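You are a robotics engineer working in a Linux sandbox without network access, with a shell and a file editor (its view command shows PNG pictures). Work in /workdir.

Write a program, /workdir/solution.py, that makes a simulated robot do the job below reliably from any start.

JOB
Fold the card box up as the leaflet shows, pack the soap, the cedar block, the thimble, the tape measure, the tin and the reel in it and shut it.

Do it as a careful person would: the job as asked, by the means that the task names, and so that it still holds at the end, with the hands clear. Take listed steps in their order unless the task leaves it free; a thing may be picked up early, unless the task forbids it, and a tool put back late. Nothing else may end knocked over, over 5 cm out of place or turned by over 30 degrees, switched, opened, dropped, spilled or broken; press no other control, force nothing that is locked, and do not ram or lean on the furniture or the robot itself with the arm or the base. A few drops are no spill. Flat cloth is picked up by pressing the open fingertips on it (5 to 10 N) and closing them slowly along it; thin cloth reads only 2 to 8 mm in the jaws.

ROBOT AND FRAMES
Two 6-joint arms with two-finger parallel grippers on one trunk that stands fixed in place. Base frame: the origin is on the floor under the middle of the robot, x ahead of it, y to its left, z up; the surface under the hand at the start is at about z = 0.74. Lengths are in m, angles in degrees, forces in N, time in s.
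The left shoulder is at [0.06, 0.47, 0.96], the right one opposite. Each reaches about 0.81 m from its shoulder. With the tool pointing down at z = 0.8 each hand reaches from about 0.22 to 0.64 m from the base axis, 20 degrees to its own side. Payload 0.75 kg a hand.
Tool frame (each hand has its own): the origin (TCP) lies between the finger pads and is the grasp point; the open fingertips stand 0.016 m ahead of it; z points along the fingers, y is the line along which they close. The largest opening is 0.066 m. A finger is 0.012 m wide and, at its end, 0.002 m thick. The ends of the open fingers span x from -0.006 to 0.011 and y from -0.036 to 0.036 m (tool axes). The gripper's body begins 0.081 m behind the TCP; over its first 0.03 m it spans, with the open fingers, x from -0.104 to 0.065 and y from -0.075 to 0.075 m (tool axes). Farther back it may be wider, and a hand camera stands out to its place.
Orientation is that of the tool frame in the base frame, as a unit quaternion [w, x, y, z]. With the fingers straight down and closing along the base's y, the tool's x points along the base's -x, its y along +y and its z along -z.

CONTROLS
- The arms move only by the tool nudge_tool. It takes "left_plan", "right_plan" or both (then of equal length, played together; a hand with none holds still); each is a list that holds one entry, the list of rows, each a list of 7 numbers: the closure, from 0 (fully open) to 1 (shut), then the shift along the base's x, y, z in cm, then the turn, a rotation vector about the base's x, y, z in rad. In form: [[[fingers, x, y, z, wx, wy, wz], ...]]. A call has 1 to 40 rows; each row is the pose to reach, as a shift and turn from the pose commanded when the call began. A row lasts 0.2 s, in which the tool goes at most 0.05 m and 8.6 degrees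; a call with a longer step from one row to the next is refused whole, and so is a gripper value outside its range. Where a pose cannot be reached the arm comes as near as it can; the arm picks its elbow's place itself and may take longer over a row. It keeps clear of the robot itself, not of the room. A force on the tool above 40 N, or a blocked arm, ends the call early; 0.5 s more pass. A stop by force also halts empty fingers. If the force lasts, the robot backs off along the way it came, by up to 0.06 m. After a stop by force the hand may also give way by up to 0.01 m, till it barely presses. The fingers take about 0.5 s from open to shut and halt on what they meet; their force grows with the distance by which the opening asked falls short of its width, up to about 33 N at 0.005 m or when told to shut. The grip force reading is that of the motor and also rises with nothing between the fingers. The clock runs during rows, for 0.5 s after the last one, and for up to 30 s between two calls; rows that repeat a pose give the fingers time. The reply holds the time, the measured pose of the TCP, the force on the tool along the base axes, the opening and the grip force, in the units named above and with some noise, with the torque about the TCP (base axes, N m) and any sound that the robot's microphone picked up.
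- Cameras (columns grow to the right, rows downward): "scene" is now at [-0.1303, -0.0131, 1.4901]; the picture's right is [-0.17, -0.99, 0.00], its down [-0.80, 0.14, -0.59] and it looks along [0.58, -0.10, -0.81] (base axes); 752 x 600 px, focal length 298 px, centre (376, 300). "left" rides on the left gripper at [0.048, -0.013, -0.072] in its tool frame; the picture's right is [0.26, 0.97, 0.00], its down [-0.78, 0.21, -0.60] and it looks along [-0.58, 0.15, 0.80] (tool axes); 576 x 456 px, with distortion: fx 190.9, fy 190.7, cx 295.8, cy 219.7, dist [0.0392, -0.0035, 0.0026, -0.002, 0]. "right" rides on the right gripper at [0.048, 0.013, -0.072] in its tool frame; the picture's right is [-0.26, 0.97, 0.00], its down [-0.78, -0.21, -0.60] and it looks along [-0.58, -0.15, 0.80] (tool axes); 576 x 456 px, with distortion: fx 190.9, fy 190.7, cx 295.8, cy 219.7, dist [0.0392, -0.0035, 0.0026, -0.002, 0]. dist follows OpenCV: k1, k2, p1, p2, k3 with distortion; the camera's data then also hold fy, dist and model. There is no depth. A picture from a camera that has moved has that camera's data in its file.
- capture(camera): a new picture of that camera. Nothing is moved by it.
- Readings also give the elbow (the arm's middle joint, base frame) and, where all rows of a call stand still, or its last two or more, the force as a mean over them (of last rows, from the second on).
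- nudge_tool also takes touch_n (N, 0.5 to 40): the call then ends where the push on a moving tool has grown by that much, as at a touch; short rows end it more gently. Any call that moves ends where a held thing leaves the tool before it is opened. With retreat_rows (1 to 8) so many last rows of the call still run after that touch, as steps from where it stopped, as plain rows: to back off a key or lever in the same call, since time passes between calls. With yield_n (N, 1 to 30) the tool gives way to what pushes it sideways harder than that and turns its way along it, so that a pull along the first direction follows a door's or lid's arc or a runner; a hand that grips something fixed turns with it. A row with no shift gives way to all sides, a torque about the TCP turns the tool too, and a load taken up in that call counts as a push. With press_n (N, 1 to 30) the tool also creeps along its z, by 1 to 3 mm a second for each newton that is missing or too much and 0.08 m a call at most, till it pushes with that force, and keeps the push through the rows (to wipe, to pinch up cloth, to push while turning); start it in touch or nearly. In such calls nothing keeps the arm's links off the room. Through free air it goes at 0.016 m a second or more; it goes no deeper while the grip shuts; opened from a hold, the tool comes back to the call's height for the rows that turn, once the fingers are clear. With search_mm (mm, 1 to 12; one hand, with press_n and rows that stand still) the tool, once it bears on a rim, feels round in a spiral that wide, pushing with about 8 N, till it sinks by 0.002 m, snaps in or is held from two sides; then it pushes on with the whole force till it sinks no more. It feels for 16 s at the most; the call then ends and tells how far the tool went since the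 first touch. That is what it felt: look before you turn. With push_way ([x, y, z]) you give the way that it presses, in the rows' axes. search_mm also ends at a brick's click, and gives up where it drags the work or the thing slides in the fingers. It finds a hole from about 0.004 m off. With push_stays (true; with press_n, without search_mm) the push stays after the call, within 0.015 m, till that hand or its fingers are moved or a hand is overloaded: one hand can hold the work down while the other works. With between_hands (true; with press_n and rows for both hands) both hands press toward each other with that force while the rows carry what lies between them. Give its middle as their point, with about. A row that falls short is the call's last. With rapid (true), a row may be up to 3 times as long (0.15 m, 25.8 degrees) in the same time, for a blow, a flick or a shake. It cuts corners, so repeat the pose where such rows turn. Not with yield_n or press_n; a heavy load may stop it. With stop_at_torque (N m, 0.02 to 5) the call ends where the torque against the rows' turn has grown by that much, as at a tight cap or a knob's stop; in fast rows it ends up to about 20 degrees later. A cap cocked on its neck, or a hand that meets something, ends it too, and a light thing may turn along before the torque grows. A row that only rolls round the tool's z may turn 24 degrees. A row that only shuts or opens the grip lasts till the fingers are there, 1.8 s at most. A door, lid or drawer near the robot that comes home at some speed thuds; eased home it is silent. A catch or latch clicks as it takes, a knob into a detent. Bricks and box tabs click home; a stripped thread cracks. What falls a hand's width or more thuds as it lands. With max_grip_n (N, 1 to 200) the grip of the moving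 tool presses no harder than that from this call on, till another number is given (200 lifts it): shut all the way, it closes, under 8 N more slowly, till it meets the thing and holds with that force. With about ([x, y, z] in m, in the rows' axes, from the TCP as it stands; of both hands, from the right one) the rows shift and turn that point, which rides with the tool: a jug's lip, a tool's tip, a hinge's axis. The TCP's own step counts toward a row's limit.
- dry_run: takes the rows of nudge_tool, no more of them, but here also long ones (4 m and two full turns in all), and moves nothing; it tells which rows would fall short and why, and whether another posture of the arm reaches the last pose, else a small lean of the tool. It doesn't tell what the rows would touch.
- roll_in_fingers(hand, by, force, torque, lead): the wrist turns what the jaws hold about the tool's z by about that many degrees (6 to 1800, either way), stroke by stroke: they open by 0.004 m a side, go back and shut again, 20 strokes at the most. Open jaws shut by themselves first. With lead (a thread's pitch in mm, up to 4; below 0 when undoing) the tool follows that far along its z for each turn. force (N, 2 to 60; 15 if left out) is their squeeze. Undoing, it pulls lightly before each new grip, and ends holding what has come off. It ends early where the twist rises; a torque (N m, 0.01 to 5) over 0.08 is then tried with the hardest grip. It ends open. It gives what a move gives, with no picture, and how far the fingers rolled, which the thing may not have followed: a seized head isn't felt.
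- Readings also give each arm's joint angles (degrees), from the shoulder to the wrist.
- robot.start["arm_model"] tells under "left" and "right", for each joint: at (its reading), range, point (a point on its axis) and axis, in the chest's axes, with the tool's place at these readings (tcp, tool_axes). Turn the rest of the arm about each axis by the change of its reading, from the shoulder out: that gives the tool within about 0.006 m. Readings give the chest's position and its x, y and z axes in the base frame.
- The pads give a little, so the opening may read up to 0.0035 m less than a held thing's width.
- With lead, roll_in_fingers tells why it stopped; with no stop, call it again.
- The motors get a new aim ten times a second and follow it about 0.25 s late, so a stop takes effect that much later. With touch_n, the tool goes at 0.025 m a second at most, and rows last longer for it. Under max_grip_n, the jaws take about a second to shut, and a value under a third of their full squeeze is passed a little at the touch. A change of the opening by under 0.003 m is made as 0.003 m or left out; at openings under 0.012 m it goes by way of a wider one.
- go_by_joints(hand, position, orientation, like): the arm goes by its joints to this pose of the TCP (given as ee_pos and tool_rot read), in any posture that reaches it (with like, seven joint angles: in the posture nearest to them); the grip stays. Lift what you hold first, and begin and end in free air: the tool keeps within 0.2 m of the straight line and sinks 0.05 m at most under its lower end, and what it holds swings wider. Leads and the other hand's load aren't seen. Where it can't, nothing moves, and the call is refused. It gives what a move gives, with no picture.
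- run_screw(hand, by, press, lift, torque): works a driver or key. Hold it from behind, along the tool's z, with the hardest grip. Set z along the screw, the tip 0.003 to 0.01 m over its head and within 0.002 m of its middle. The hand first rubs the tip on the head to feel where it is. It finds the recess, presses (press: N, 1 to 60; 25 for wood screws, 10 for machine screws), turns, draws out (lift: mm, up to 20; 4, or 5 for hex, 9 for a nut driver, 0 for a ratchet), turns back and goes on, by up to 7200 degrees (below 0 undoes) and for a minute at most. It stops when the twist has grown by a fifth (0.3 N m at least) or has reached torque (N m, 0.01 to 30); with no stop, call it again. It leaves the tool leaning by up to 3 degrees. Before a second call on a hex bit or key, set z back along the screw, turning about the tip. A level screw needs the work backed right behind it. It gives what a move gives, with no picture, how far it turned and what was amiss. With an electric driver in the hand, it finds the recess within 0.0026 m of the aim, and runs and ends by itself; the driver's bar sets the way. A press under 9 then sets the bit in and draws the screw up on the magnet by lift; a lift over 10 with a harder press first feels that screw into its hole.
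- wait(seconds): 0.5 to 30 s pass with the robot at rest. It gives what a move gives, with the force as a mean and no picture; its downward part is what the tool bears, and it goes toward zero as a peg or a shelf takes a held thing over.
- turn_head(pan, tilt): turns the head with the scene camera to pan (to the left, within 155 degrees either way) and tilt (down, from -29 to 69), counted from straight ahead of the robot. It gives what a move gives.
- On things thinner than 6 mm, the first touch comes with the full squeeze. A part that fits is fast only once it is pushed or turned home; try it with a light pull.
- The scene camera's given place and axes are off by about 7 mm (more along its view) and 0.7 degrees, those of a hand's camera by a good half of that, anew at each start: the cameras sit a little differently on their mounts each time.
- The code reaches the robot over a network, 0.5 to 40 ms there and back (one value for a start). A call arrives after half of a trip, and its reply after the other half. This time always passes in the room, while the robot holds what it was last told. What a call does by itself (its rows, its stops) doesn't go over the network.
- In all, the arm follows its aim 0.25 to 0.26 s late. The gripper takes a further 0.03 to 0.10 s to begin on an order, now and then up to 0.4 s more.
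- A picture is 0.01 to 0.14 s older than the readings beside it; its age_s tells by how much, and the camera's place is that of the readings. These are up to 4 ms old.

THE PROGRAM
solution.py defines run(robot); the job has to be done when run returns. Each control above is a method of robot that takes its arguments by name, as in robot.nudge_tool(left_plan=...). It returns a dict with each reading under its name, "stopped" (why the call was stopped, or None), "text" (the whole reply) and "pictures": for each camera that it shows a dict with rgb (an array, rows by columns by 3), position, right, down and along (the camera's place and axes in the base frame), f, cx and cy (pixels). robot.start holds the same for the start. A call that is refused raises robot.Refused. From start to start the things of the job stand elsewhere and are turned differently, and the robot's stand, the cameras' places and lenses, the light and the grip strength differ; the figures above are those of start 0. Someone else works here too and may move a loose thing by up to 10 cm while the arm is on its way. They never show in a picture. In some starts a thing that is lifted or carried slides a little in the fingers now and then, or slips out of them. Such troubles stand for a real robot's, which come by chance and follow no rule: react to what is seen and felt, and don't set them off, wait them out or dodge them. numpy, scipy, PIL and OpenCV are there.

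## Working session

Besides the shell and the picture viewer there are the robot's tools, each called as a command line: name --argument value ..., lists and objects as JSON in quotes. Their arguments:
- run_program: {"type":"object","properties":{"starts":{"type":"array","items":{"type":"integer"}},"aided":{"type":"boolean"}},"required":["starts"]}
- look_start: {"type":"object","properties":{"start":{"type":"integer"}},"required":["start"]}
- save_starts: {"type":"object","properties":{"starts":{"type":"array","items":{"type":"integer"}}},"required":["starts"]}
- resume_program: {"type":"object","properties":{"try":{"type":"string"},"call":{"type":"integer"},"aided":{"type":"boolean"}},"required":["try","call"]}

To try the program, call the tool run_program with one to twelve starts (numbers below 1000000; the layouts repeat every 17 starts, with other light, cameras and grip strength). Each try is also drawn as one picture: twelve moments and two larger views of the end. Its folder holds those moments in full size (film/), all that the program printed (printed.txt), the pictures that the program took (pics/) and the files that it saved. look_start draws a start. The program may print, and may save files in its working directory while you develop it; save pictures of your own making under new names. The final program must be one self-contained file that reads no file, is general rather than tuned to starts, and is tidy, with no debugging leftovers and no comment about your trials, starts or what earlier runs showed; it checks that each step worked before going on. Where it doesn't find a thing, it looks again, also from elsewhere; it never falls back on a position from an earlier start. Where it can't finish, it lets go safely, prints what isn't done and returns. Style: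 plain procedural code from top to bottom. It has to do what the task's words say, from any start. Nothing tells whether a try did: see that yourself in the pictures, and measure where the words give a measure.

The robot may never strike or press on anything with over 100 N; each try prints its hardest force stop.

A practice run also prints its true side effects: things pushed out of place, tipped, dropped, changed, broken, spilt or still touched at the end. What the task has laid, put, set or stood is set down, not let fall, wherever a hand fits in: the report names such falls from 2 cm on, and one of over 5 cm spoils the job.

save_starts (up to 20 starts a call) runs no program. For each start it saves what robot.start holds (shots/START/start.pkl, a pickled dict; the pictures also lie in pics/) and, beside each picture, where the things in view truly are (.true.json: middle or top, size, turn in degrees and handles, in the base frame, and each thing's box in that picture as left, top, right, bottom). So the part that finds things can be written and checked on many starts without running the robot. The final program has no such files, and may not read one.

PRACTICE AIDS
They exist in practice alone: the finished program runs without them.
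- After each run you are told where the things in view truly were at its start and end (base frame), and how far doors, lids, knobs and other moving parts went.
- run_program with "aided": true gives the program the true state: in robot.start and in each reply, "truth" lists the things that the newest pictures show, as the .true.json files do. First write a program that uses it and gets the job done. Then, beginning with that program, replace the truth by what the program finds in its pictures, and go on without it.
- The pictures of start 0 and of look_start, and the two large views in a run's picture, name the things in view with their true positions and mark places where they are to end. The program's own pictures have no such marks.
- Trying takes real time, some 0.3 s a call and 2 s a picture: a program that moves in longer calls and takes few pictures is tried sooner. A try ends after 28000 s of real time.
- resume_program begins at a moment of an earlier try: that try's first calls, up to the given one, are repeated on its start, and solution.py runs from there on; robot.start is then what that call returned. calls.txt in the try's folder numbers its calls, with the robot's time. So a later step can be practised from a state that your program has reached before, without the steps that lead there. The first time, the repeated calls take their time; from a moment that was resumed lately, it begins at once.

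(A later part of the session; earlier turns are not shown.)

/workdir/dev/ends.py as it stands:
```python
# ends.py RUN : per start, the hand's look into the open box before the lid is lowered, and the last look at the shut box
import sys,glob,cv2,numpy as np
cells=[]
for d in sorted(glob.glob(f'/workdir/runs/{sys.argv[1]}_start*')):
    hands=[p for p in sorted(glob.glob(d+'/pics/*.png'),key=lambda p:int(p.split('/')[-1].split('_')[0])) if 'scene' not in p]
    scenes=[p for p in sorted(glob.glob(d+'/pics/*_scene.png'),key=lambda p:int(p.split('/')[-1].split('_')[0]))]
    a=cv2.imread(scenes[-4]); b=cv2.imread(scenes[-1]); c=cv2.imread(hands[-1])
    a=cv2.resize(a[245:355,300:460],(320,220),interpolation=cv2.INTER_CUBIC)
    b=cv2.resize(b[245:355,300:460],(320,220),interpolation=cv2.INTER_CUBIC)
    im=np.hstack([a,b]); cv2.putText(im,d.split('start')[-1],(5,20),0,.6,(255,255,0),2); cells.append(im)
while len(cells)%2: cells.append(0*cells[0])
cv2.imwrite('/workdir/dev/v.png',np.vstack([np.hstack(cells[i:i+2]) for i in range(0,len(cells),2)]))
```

View /workdir/dev/v.png

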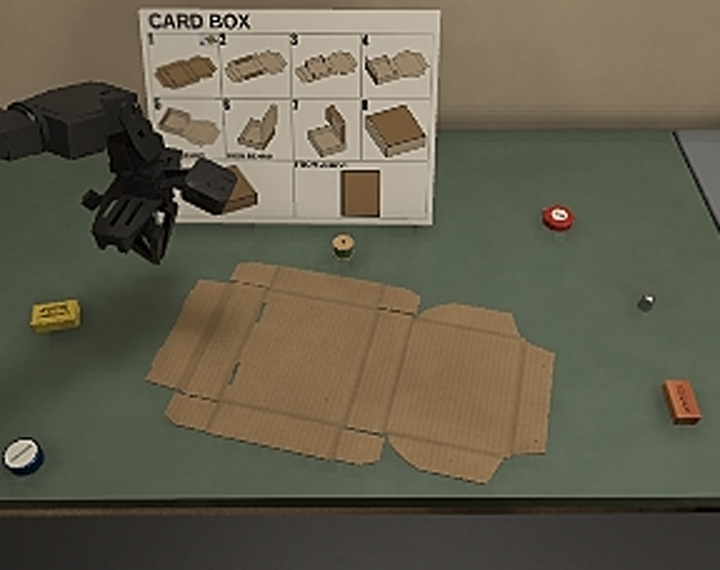

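```bash
cd /workdir && ls && wc -l src/*.py solution.py && cmp solution.py dev/final_108.py && echo same && python3 dev/ends.py 108; ls tries 2>/dev/null | tail -5
```

```text
__pycache__
dev
pics
runs
shots
solution.py
src
start0
   251 src/1_arms.py
   386 src/2_sight.py
   126 src/3_table.py
   140 src/4_about.py
   197 src/5_things.py
   175 src/6_holding.py
   234 src/7_folding.py
   319 src/8_lid.py
    93 src/9_main.py
  1896 solution.py
  3817 total
same
```

View /workdir/dev/v.png

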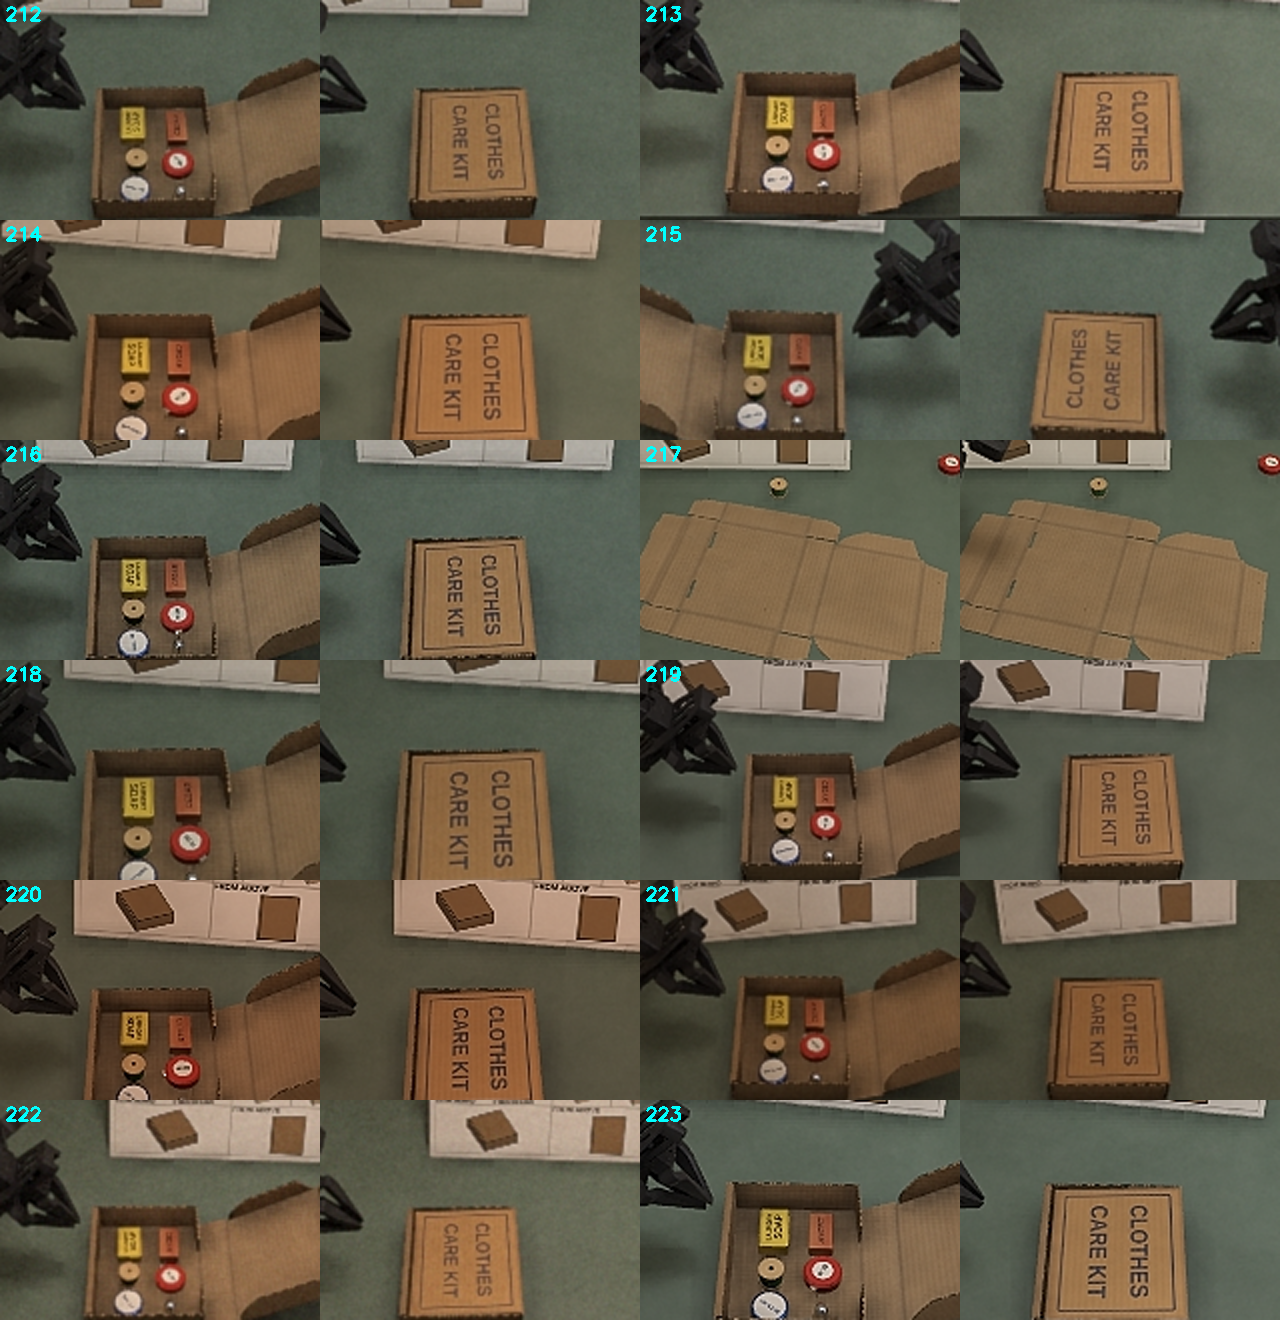

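```bash
cd /workdir && cat src/5_things.py src/4_about.py
```

```text
# ---------------------------------------------------------------- moving the things

def spot_things(view):
    """Notes where the scene picture shows the things that are not packed yet."""
    for name in THINGS:
        spot = None if name in S['packed'] else locate(name, view)
        if spot is not None:
            S['spots'][name] = spot
        else:
            S['spots'].pop(name, None)


def seek(name):
    """Looks for a thing on the table with the scene camera, or else with the hands' cameras; tells whether it is there."""
    if name in S['spots']:
        return True
    spot_things(overview())
    for hand, s in SIDE.items():
        for x, y in ((.40, .36), (.52, .36), (.48, .12), (.32, .06), (.27, .30)):
            if name not in S['spots']:
                leave(hand)
                jump(hand, np.array([x, s * y, TABLE + clear_height() + .03]), frame(np.array([.3, -s * .2, -1]), -X))
                spot = locate(name, take(hand), np.array([x + .07, s * y]))
                if spot is not None:
                    S['spots'][name] = spot
        stand_back(hand)
    return name in S['spots']


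def find(name):
    if not seek(name):
        raise RuntimeError(f'the {name} was not found')


def room(name, point):
    """How far a point of the table is from the other things and from the box's walls."""
    edges = rim()
    walls = np.linalg.norm(edges[edges[:, 2] > TABLE + .02, :2] - point[:2], axis=1) - .006
    return min([*walls, *(np.linalg.norm(place - point[:2]) - .55 * THINGS[other][0] for other, place in others(name).items())],
               default=1)


def is_in_box(name):
    return name in S['spots'] and np.all(np.abs(in_box_frame([*S['spots'][name][:2], TABLE])[:2]) < [.0965, .0815])


def is_on_card(name):
    """Whether a thing lies in the box or on its open lid."""
    x, y, _ = in_box_frame([*S['spots'][name][:2], TABLE])
    return abs(x) < .0965 and -.0815 < y < .26


def is_hemmed_in(name):
    """Whether a wall or the open lid leaves the hand no room at a thing on the table."""
    edges = rim()
    needed = np.interp(edges[:, 2] - TABLE, [.01, .02, .06, .07], [0, *[THINGS[name][0] / 2 + .02] * 2, .1])
    return not is_on_card(name) and np.any(np.linalg.norm(edges[:, :2] - S['spots'][name][:2], axis=1) < needed)


def grasps(name, spot):
    """Ways to take a thing, the best first: tool axes, the width taken and the jaws' direction in degrees."""
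    length, breadth, _, is_round, _ = THINGS[name]
    ways = [(breadth, a) for a in range(0, 180, 15)] if is_round else [(breadth, spot[2] + 90), (length, spot[2])]
    found = []
    for span, angle in ways:
        jaws = np.array([*cs(angle), 0])
        gap = min(room(name, spot + s * jaws * min(OPEN, span + .026) / 2) for s in (1, -1))
        if gap < .008 and is_on_card(name):
            continue
        for tilt in (0, 7, -7, 14, -14, 20, -20, 30, -30, 38, -38, 45, -45, 52, -52):
            fingers = np.cross(jaws, UP) * cs(tilt)[1] - UP * cs(tilt)[0]
            cost = abs(tilt) + abs(angle - 90) / 30 + 50 * (span > breadth) + 6000 * max(0, .018 - gap)
            found += [(cost, frame(fingers, s * np.cross(jaws, fingers)), span, angle) for s in (1, -1)]
    return [way[1:] for way in sorted(found, key=lambda way: way[0])]


def parking_places(name, hand):
    """Other free places beside the working area, the nearest first."""
    ends = S['ends'][0] + .045, S['ends'][1] - .045
    places = [np.array([x, y, TABLE]) for x in np.arange(max(.29, S['edge'] + .05), .63, .015)
              for y in SIDE[hand] * np.array([.40, .425, .45, .48]) if ends[0] < y < ends[1]]
    distances = [np.linalg.norm(place[:2] - S['spots'][name][:2]) for place in places]
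    return [places[i] for i in np.argsort(distances) if distances[i] > .03 and room(name, places[i]) > .055]


def route(start, end):
    """Points from over start to over end, as low as the box lets a thing and the hand pass."""
    edges, points = rim(), np.linspace(start, end, 12)
    relief = np.interp(np.abs(edges[:, 1] - points[:, 1:2]), [.06, .08, .13, .2], [0, .07, .07, .3])
    points[:, 2] = np.maximum(TABLE + .03, (edges[:, 2] + .028 - relief).max(1))
    return points


def carrying_path(name, tool, turn, points, place):
    """Poses from over the thing down to it, along the points and down to its place."""
    low = (.004 if name == 'tape measure' else .006) * UP + .005 * abs(tool[2, 0]) * UP + .004 * tool[:, 2] * [1, 1, 0]
    start, turns = np.array([*points[0, :2], TABLE]) + low, [rot(t * turn * UP) for t in np.linspace(0, 1, len(points))]
    across = [(point + turned @ low, turned @ tool) for point, turned in zip(points, turns)]
    return [(start - .07 * tool[:, 2], tool), (start, tool)] + across + [(place + turns[-1] @ low, across[-1][1])]


def plan_carry(name, hand, places, line, fits=None):
    """A path to one of the places, where the thing lies along line (degrees), with the width taken and
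    the arm's posture, or None.  If fits is given, it has to approve of the hand's axes at the place."""
    spot = np.array([*S['spots'][name][:2], TABLE])
    routes = [route(spot, place) for place in places]
    for tool, span, angle in grasps(name, S['spots'][name]):
        lengthwise = span > THINGS[name][1]
        if (fits and lengthwise) or posture(hand, carrying_path(name, tool, 0, spot[None] + .03 * UP, spot)) is None:
            continue
        aligned = wrap(2 * np.radians(line + 90 * (not lengthwise) - angle)) / 2
        for turn in [aligned, aligned - np.pi * np.sign(aligned)] + ([] if fits else [0, .6, -.6, 1.2, -1.2]):
            if fits and not fits(rot(turn * UP) @ tool):
                continue
            for points, place in zip(routes, places):
                path = carrying_path(name, tool, turn, points, place)
                near = posture(hand, way_up(hand, path[0], .02)[::-1] + path + way_up(hand, path[-1], .06))
                if near is not None:
                    return path, span, near
    return None


def pick(name, hand, planner):
    """Takes a thing where the hand's camera last saw it and brings it over its place; returns the tip's place there."""
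    plan = planner()
    for attempt in range(4):
        if plan is None:
            return None
        expected, (path, span, near) = S['spots'].pop(name), plan
        arrive(hand, (*path[0], closure(span + .026)), near, .02)
        spot = locate(name, take(hand), expected)
        if spot is None and S['troubles'] < 2:
            raise RuntimeError(f'the {name} is not where it was seen')
        spot = expected if spot is None else spot
        S['spots'][name], shift = spot, (spot - expected) * [1, 1, 0]
        if attempt and np.linalg.norm(shift) < .005:
            path = [(tip + shift * (i < 3), tool) for i, (tip, tool) in enumerate(path)]
            break
        plan = planner()
        if plan and np.linalg.norm(shift) < .02 and np.abs(plan[2] - near).max() < .5:
            path, span, _ = plan
            break
    else:
        raise RuntimeError(f'the {name} is not seen twice at one place')
    move({hand: [path[0], (path[1][0] - .02 * path[1][1][:, 2],)]}, step=.015)
    settle(hand)
    go(hand, path[1][0], step=.008)
    go(hand, grip=1., hold=2, max_grip_n=10)
    del S['spots'][name]
    if not .012 < width(hand) < span + .012:
        raise RuntimeError(f'the {name} is not in the fingers')
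    S['holding'][hand] = path[1]
    S['on_the_way'].add(name)
    move({hand: path[2:-1]}, loaded=True)
    return path[-1][0]


def put(name, hand, tip):
    """Sets down what the hand holds."""
    move({hand: [(np.array([*tip[:2], S['aim'][hand][0][2]]),), (tip + .024 * UP,)]}, step=.012, loaded=True)
    settle(hand)
    go(hand, tip, push=-1.5 * UP, step=.004, hold=1)
    status(hand, 'put ' + name)
    if width(hand) < .01:
        raise RuntimeError(f'the {name} has slipped out')
    go(hand, grip=closure(width(hand) + .011), push=NONE, hold=2)
    del S['holding'][hand]
    leave(hand, .06)
    S['on_the_way'].remove(name)


def nearest_hand(name):
    return 'left' if S['spots'][name][1] > 0 else 'right'


def set_aside(name, line=0):
    find(name)
    hand = nearest_hand(name)
    tip = pick(name, hand, lambda: plan_carry(name, hand, parking_places(name, hand)[:30:2], line))
    if tip is None:
        raise RuntimeError(f'the {name} is out of reach')
    put(name, hand, tip)
    jaws = S['aim'][hand][1][:, 1]
    S['spots'][name] = np.array([*tip[:2], np.degrees(np.arctan2(jaws[0], -jaws[1]))])


def clear_table():
    """Sets aside what stands where the box is to be folded; tells whether there was nothing left to move."""
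    spot_things(overview())
    for name in THINGS:
        find(name)
    in_the_way = [name for name, (x, y, _) in S['spots'].items() if abs(y) < .365 and x < max(.67, S['edge'] + .38)]
    for name in in_the_way:
        set_aside(name)
    return not in_the_way


# ---------------------------------------------------------------- getting about

def clear_height():
    """How high over the table the fingertips travel, given how tall the box is."""
    if 'pose' not in S['state']:
        return .17
    return max(.13, rim()[:, 2].max() - TABLE + .035)


def way_up(hand, pose, straight):
    """Two poses over this one: straight up, and at travelling height drawn toward the shoulder."""
    tip, tool = pose[:2]
    more = max(0, TABLE + clear_height() - tip[2] - straight)
    inward = unit([.06 - tip[0], .47 * SIDE[hand] - tip[1], 0])
    return [(tip + straight * UP, tool), (tip + (straight + more) * UP + .3 * more * inward, tool)]


def posture(hand, poses, twists=(0, np.pi)):
    """Joint angles from which the arm can go through these poses clear of the furniture, or None."""
    margin = np.array([.07, .035, .07, .07, .07, .07])
    for twist in twists:
        path = [np.array([0, 0, 0, twist, 0, 0])]
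        for tip, tool, *_ in poses:
            q = inverse(hand, tip, tool, path[-1])
            if q is None:
                break
            q, (x, y, z) = q - S['state'][hand], (tip + BODY @ tool.T).T
            if (np.any(q < LIMITS[:, 0] + margin) or np.any(q > LIMITS[:, 1] - margin) or abs(q[4]) < .22
                    or (len(path) > 1 and (np.abs(q - path[-1]).max() > 2 or q[4] * path[-1][4] < 0))
                    or q[2] < .38 or z.min() < TABLE + .004 or np.any((x < .195) & (z < .85))
                    or outside_of(S['leaflet outline'], np.column_stack([x - .2 * (z - TABLE), y])).min() < .005):
                break
            path.append(q)
        else:
            return path[1]
    return None


def leave(hand, straight=.04):
    """Lets go of any push and lifts the hand to travelling height."""
    tip = S['aim'][hand][0]
    if tip[2] < TABLE + clear_height() - .005:
        straight = min(straight, TABLE + clear_height() - tip[2])
        if inverse(hand, tip + straight * UP, S['aim'][hand][1], S['q'][hand]) is None:
            straight = 0
        low, high = way_up(hand, S['aim'][hand], straight)
        path = [(tip + .005 * UP, None, None, NONE), low, high]
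        move({hand: path if posture(hand, [high], S['q'][hand][3:4]) is not None else path[:2]}, step=.03)


def arrive(hand, pose, near, straight):
    """Comes to a halt this far straight over the pose."""
    low, high = way_up(hand, pose, straight)
    leave(hand)
    jump(hand, *high, near)
    move({hand: [(*high, pose[2]), low]}, step=.03)


def reachable(hand, options, poses, straight):
    """The options whose poses the arm can reach from above and leave again, each with the posture for it."""
    for option in options:
        path = poses(option)
        near = posture(hand, way_up(hand, path[0], straight)[::-1] + path + way_up(hand, path[-1], .04)[:1])
        if near is not None:
            yield option, near


def choose(hand, options, poses, straight=.05):
    for choice in reachable(hand, options, poses, straight):
        return choice
    raise RuntimeError(f'the {hand} hand finds no way to reach its work')


def confirm(hands, creases=()):
    """Looks at a box that should be about where it was."""
    before = S['state']['pose']
    look(hands, creases)
    if np.linalg.norm((S['state']['pose'] - before)[:2]) > .015:
        raise RuntimeError('the box has moved')


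def approach(hand, options, poses, gap=0, straight=.05):
    """Takes the hand to gap over the start of a path, which a look from nearby corrects; returns that path."""
    option, near = choose(hand, options, poses, straight)
    arrive(hand, poses(option)[0], near, straight)
    confirm([hand])
    path = poses(option)
    go(hand, path[0][0] + gap * UP, path[0][1])
    settle(hand)
    return path


def stand_back(hand):
    """Takes the hand out of the scene camera's view of the table."""
    tip = here(hand)[0]
    if tip[2] < 1.03 or abs(tip[1]) < .45:
        leave(hand)
        jump(hand, np.array([.33, .5 * SIDE[hand], 1.06]), frame(-UP, -X))


def overview():
    for hand in SIDE:
        stand_back(hand)
    return take('scene')


def unfitted():
    """The state before any picture: all creases flat, no errors in the joint readings or the cameras' mounts."""
    return {**dict.fromkeys(CREASES, 0.), **{key: np.zeros(6) for key in (*SIDE, 'left mount', 'right mount', 'scene mount')}}


def calibrate():
    """Finds the blank, and from views of it how the cameras and the joint readings are off."""
    S['state'] = unfitted()
    for hand in SIDE:
        resume(hand)
    for pan, tilt in ((0, 50), (8, 56), (-8, 44)):
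        call('turn_head', pan=pan, tilt=tilt)
        views = [overview()]
        if find_blank(views[0]):
            break
    else:
        raise RuntimeError('the blank was not found')
    for hand, s in SIDE.items():
        for tip, fingers, side in (((.36, .16, .90), (.2, -.5, -1), (-1, 0, 0)), ((.40, .07, .87), (0, -.5, -1), (0, 1, 0)),
                                   ((.42, .10, .88), (0, -.8, -1), (1, 1.2, 0)), ((.40, .14, .85), (0, -1.2, -1), (0, 1, 0)),
                                   ((.33, .02, .88), (.6, -.4, -1), (-1, 0, 0))):
            jump(hand, np.multiply(tip, [1, s, 1]), frame(np.multiply(fingers, [1, s, 1]), np.multiply(side, [1, s, 1])))
            views.append(take(hand))
        S['state'][hand + ' mount'] = finger_mount(views[-5:])
        stand_back(hand)
    arm = np.radians([1, .5, .5, 3, 3, 3])
    for reaches in ((35, 25, 15, 10, 6, 4, 3), (50, 35, 20, 12, 6, 4, 3)):
        refine(views, {'pose': [.02, .02, 3], 'left': arm, 'right': arm, 'scene mount': SCENE_SLACK}, reaches)
        if min(matched([view]) for view in views) > .5:
            survey(views[0])
            return True
    raise RuntimeError('the cameras do not agree on the blank')
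```

```bash
cd /workdir && ls runs | tail -14; cat dev/m_side.py dev/m3.py dev/sim.py; cat dev/m_all.py
```

```text
107_start28
107_start29
108_start212
108_start213
108_start214
108_start215
108_start216
108_start217
108_start218
108_start219
108_start220
108_start221
108_start222
108_start223
exec(open('/workdir/dev/sim.py').read())
LAY=pickle.load(open('/workdir/dev/lay.pkl','rb'))
for st in (0,2,6,13):
  pose,front,edge,leaf=LAY[st]
  for shift in (0,.035):
    o=[]
    for name,(x,row) in SLOTS.items():
        hand=OTHER[row]; setup([max(.40,edge+.11),shift*(1 if hand!=front else -1),0],front,edge,leaf)
        S['state'].update({**dict.fromkeys(CREASES,90.),'back':22,'lid':14,'flap':60,'near wing':97,'far wing':97})
        def fits(tool):
            lean=-tool[:,2]@toward(X); return abs(lean)<.36 and abs(x+.047*lean)<.074
        k=0
        for px in (.35,.45,.55):
            S['spots']={name:np.array([px,SIDE[hand]*.42,0.])}
            k+=plan_carry(name,hand,[at(x,-.023 if row==front else .034,CARD)],0,fits) is not None
        o.append('%s %d'%(name,k))
    print(st,front,round(edge,2),shift,o)
exec(open('/workdir/dev/sim.py').read())
def why(hand, poses, twist):
    path=[np.array([0,0,0,twist,0,0])]
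    for i,(tip,tool,*_) in enumerate(poses):
        q=inverse(hand,tip,tool,path[-1])
        if q is None: return 'reach@%d'%i
        q,(x,y,z)=q-S['state'][hand],(tip+BODY@tool.T).T
        for j in range(6):
            if q[j]<LIMITS[j,0]+.07 or q[j]>LIMITS[j,1]-.07: return 'lim%d@%d'%(j,i)
        if abs(q[4])<.22: return 'sing@%d'%i
        if len(path)>1 and (np.abs(q-path[-1]).max()>2 or q[4]*path[-1][4]<0): return 'flip@%d'%i
        if q[2]<.38: return 'straight@%d'%i
        if z.min()<TABLE+.004: return 'table@%d'%i
        if np.any((x<.195)&(z<.85)): return 'platform@%d(%.3f)'%(i,x[z<.85].min())
        if outside_of(S['leaflet outline'], np.column_stack([x - .2 * (z - TABLE), y])).min() < .005: return 'leaflet@%d'%i
        path.append(q)
    return 'ok'
if __name__=='__main__':
  LAY=pickle.load(open('/workdir/dev/lay.pkl','rb'))
  for st,(pose,front,edge,leaf) in LAY.items(): print(st,np.round(pose,3),front,round(edge,3),round(leaf,3))
  for end,x,edge in (('near',.448,.2),('near',.48,.32),('far',.352,.2),('far',.37,.32)):
    setup([x,.06,0],'left',edge,edge+.42); lifter='right'; out=ENDS[end]*X
    for tilt in (20,30,35,42,50):
        path=([under_side(lifter, end, tilt, 0, radius, push) for radius, push in ((.0555, -UP), (.0445, -4 * out))]
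                + [pushing_side(lifter, end, tilt, angle) for angle in range(3, 64, 4)]
                + [under_side(lifter, end, tilt, 20, .06, NONE)])
        P=way_up(lifter,path[0],.05)[::-1]+path+way_up(lifter,path[-1],.04)[:1]
        print(end,x,tilt,[why(lifter,P,t) for t in (0,np.pi)])
# a robot without physics that moves as told: for reach checks and syntax
exec(open('/workdir/dev/off.py').read())
class Mock:
    class Refused(Exception): pass
    def __init__(s):
        s.q={h:np.radians([45,8,85,0,88,45.]) for h in SIDE}; s.g={h:0. for h in SIDE}; s.t=0; s.calls=0; s.w=.002; s.start=s.reply()
    def reply(s):
        r=dict(clock=s.t,text='',stopped=None); s.calls+=1
        for h in SIDE:
            p,R=chain(h,s.q[h])[:2]; x,y,z,w=Rotation.from_matrix(R).as_quat()
            r.update({h+'_ee_pos':p,h+'_tool_rot':[w,x,y,z],h+'_joint angles':np.degrees(np.insert(s.q[h],2,0)),h+'_force':[0,0,0],h+'_grip_width':max(s.w or 0,.066*(1-s.g[h]))})
        return r
    def go_by_joints(s,hand,position,orientation,like): s.q[hand]=np.radians(np.delete(like,2)); s.t+=2.5; return s.reply()
    def nudge_tool(s,**k):
        for h in SIDE:
            if h+'_plan' in k:
                p,R=chain(h,s.q[h])[:2]; last=np.zeros(7); n=len(k[h+'_plan'][0])
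                for w in np.array(k[h+'_plan'][0]):
                    if np.linalg.norm(w[1:4]-last[1:4])>5 or np.linalg.norm(rotvec(rot(w[4:])@rot(last[4:]).T))>.15: raise s.Refused('row too long %s'%(w-last))
                    last=w; Q=rot(w[4:])@R; s.q[h]=inverse(h,p+w[1:4]/100+Q@TIP,Q,s.q[h]); s.g[h]=w[0]
                    if s.q[h] is None: raise s.Refused('beyond reach')
        s.t+=.5+.2*n; return s.reply()
    def wait(s,seconds): s.t+=seconds; return s.reply()
def settle(*a,**k): pass
def take(c): return None
def look(c,e=()): return 1
def status(*a): pass
def log(*a): pass
def mark(*a): pass
def setup(pose,fh='left',edge=.25,leaflet=.68,**A):
    begin(Mock()); S.update(front=fh,lid=OTHER[fh],edge=edge,leaflet=leaflet,ends=(-.6,.5)); S['state'].update({k.replace('_',' '):v for k,v in A.items()},pose=np.array(pose,float))
    o=pickle.load(open('/workdir/dev/leaf.pkl','rb'))[globals().get('st',0)]; S['leaflet outline']=o+[leaflet-o[:,0].min(),0]
    for h in SIDE: resume(h); stand_back(h)
def here(h): return S['aim'][h][:2] if S['aim'][h][0] is not None else (lambda p,R:(p+R@TIP,R))(*chain(h,joints(h))[:2])
exec(open('/workdir/dev/sim.py').read())
import collections,traceback
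rng=np.random.default_rng(int(sys.argv[1])); C=collections.Counter(); _choose=choose; picks=collections.defaultdict(collections.Counter)
def choose(h,o,p,*a):
    r=_choose(h,o,p,*a)
    if len(o)>1: picks[p.__qualname__.split('.')[0]+' '+cur][r[0]]+=1
    return r
def look(c,e=()):
    if 'shut_lid' in [f.name for f in traceback.extract_stack()]: return
    S['state'].update({k:{'back':44 if S['state']['flap']<40 else 26,'lid':14}.get(k,S['state'][k])+rng.normal()*4 for k in e})
    if traceback.extract_stack()[-2].name in('slide','tow'): S['state']['pose']=S['state']['pose']+rng.uniform(-1,1,3)*[.0069,.012,2.9]
_w=width
def width(h):
    N=[f.name for f in traceback.extract_stack()]
    return .064 if 'crack' in N else .009 if N[-2]=='roll_wall' else sys._getframe(1).f_locals.get('span',THINGS[NAME][1]) if N[-2] in('pick','put') else _w(h)
def spot_things(v): pass
def seat_tabs(): return True
_lf=lower_fingertip
def lower_fingertip(h): return np.array([0,.0825,.04]) if h==S['lid'] else _lf(h)
def locate(name,view,near=None): return near
_pick=pick
def pick(name,*a):
    global NAME; NAME=name; return _pick(name,*a)
_tow=tow
def tow(*g): picks['tow '+cur][tuple(np.round(g,2).tolist())]+=1; _tow(*g)
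LAY=pickle.load(open('/workdir/dev/lay.pkl','rb'))
for st,(pose,front,edge,leaf) in LAY.items():
    setup(pose,front,edge,leaf); t0=time.time()
    T=json.load(open(glob.glob(f'/workdir/shots/{st}/pics/*scene.true.json')[0])); T=T if isinstance(T,list) else T.get('things',T)
    S['spots']={t['name']:np.array([*t['centre'][:2],t['yaw']]) for t in T if t['name'] in THINGS}; S['ends']=(-.58,.52)
    for k in SIDE: S['state'][k]=rng.normal(size=6)*np.radians([.6,.3,.3,2.5,2,3])
    for h in SIDE: resume(h)
    try:
        cur='clear'; n=0
        for name,(x,y,_) in list(S['spots'].items()):
            if abs(y)<.365 and x<max(.67,edge+.38): set_aside(name); n+=1
        for e in ENDS: cur=e; fold_side(e)
        for k in('near back ear','far back ear','near front ear','far front ear'): cur=k; fold_ear(k)
        cur='front'; fold_front(); cur='roll'; roll_wall(); cur='lid'; raise_lid()
        for e in ENDS: cur=e; bend_wing(e+' wing'); squeeze_wing(e+' wing')
        cur='flap'; bend_flap(); cur='tow'; tow(.40,0,0); let_go(S['front']); overview(); m=0
        cur='uncover'; tow(.40,.18,0); let_go(S['front']); overview(); keep=S['spots']['thimble']; S['spots']['thimble']=at(rng.uniform(-.1,.1),rng.uniform(.38,.46),0); set_aside('thimble'); S['spots']['thimble']=keep; tow(.4,0,0); let_go(S['front']); overview()
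        for k in SLOTS:
            cur=k
            for i in range(6):
                if pack(k): break
                m+=1
            else: raise RuntimeError('not packed')
        cur='shut'; shut_lid(); cur='shut2'; S['state'].update(back=54+rng.normal()*4,lid=50+rng.normal()*4,flap=66); S['state']['pose']=S['state']['pose']+rng.uniform(-1,1,3)*[.01,.02,5]; shut_lid(); cur='shut3'; S['state']['lid']=85; shut_lid()
        print(st,'ok %.0f s %d calls'%(S['robot'].t,S['robot'].calls),n,m,'cpu %.0f'%(time.time()-t0))
    except RuntimeError as e: print(st,cur,e,[f.name for f in traceback.extract_tb(e.__traceback__)[1:]],S['state']['pose'],edge,leaf)
for k,v in picks.items(): print(k,dict(v))
```

```bash
cd /workdir && cat runs/108_start217/printed.txt; echo ----; cat runs/108_start222/printed.txt; echo ----; cat runs/108_start213/printed.txt; ls runs/108_start222; grep -n -i "force\|stop" runs/108_start222/calls.txt | head; tail -30 runs/108_start217/calls.txt | cut -c1-200
```

```text
clear table: the reel is not in the fingers
clear table: the reel is out of reach
clear table: the reel is out of reach
clear table: the reel is out of reach
clear table: the reel is out of reach
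clear table: the reel is out of reach
Not done: "clear table" and the steps after it.
Not packed: soap, reel, tin, cedar block, tape measure, thimble.
----
pack reel: stopped in row 1 (left hand): the force on the tool passed its limit at 40 N (the readings are from after the stop); the commanded pose is now the measured one
The box is folded and shut.
All things are packed.
----
pack reel: the reel is not in the fingers
The box is folded and shut.
All things are packed.
calls.txt
film
film.png
pics
printed.txt
solution.py
79 101.7 s go_by_joints
80 103.3 s go_by_joints
81 104.0 s nudge_tool
82 104.0 s capture
83 104.1 s capture
84 105.8 s go_by_joints
85 105.8 s capture
86 108.4 s go_by_joints
87 109.1 s nudge_tool
88 109.1 s capture
89 109.2 s capture
90 110.8 s go_by_joints
91 110.9 s capture
92 113.5 s go_by_joints
93 114.2 s nudge_tool
94 114.2 s capture
95 114.3 s capture
96 116.0 s go_by_joints
97 116.0 s capture
98 118.7 s go_by_joints
99 119.4 s nudge_tool
100 119.4 s capture
101 119.4 s capture
102 121.1 s go_by_joints
103 121.1 s capture
104 123.7 s go_by_joints
105 124.4 s nudge_tool
106 124.4 s capture
107 124.5 s capture
108 126.2 s go_by_joints
```

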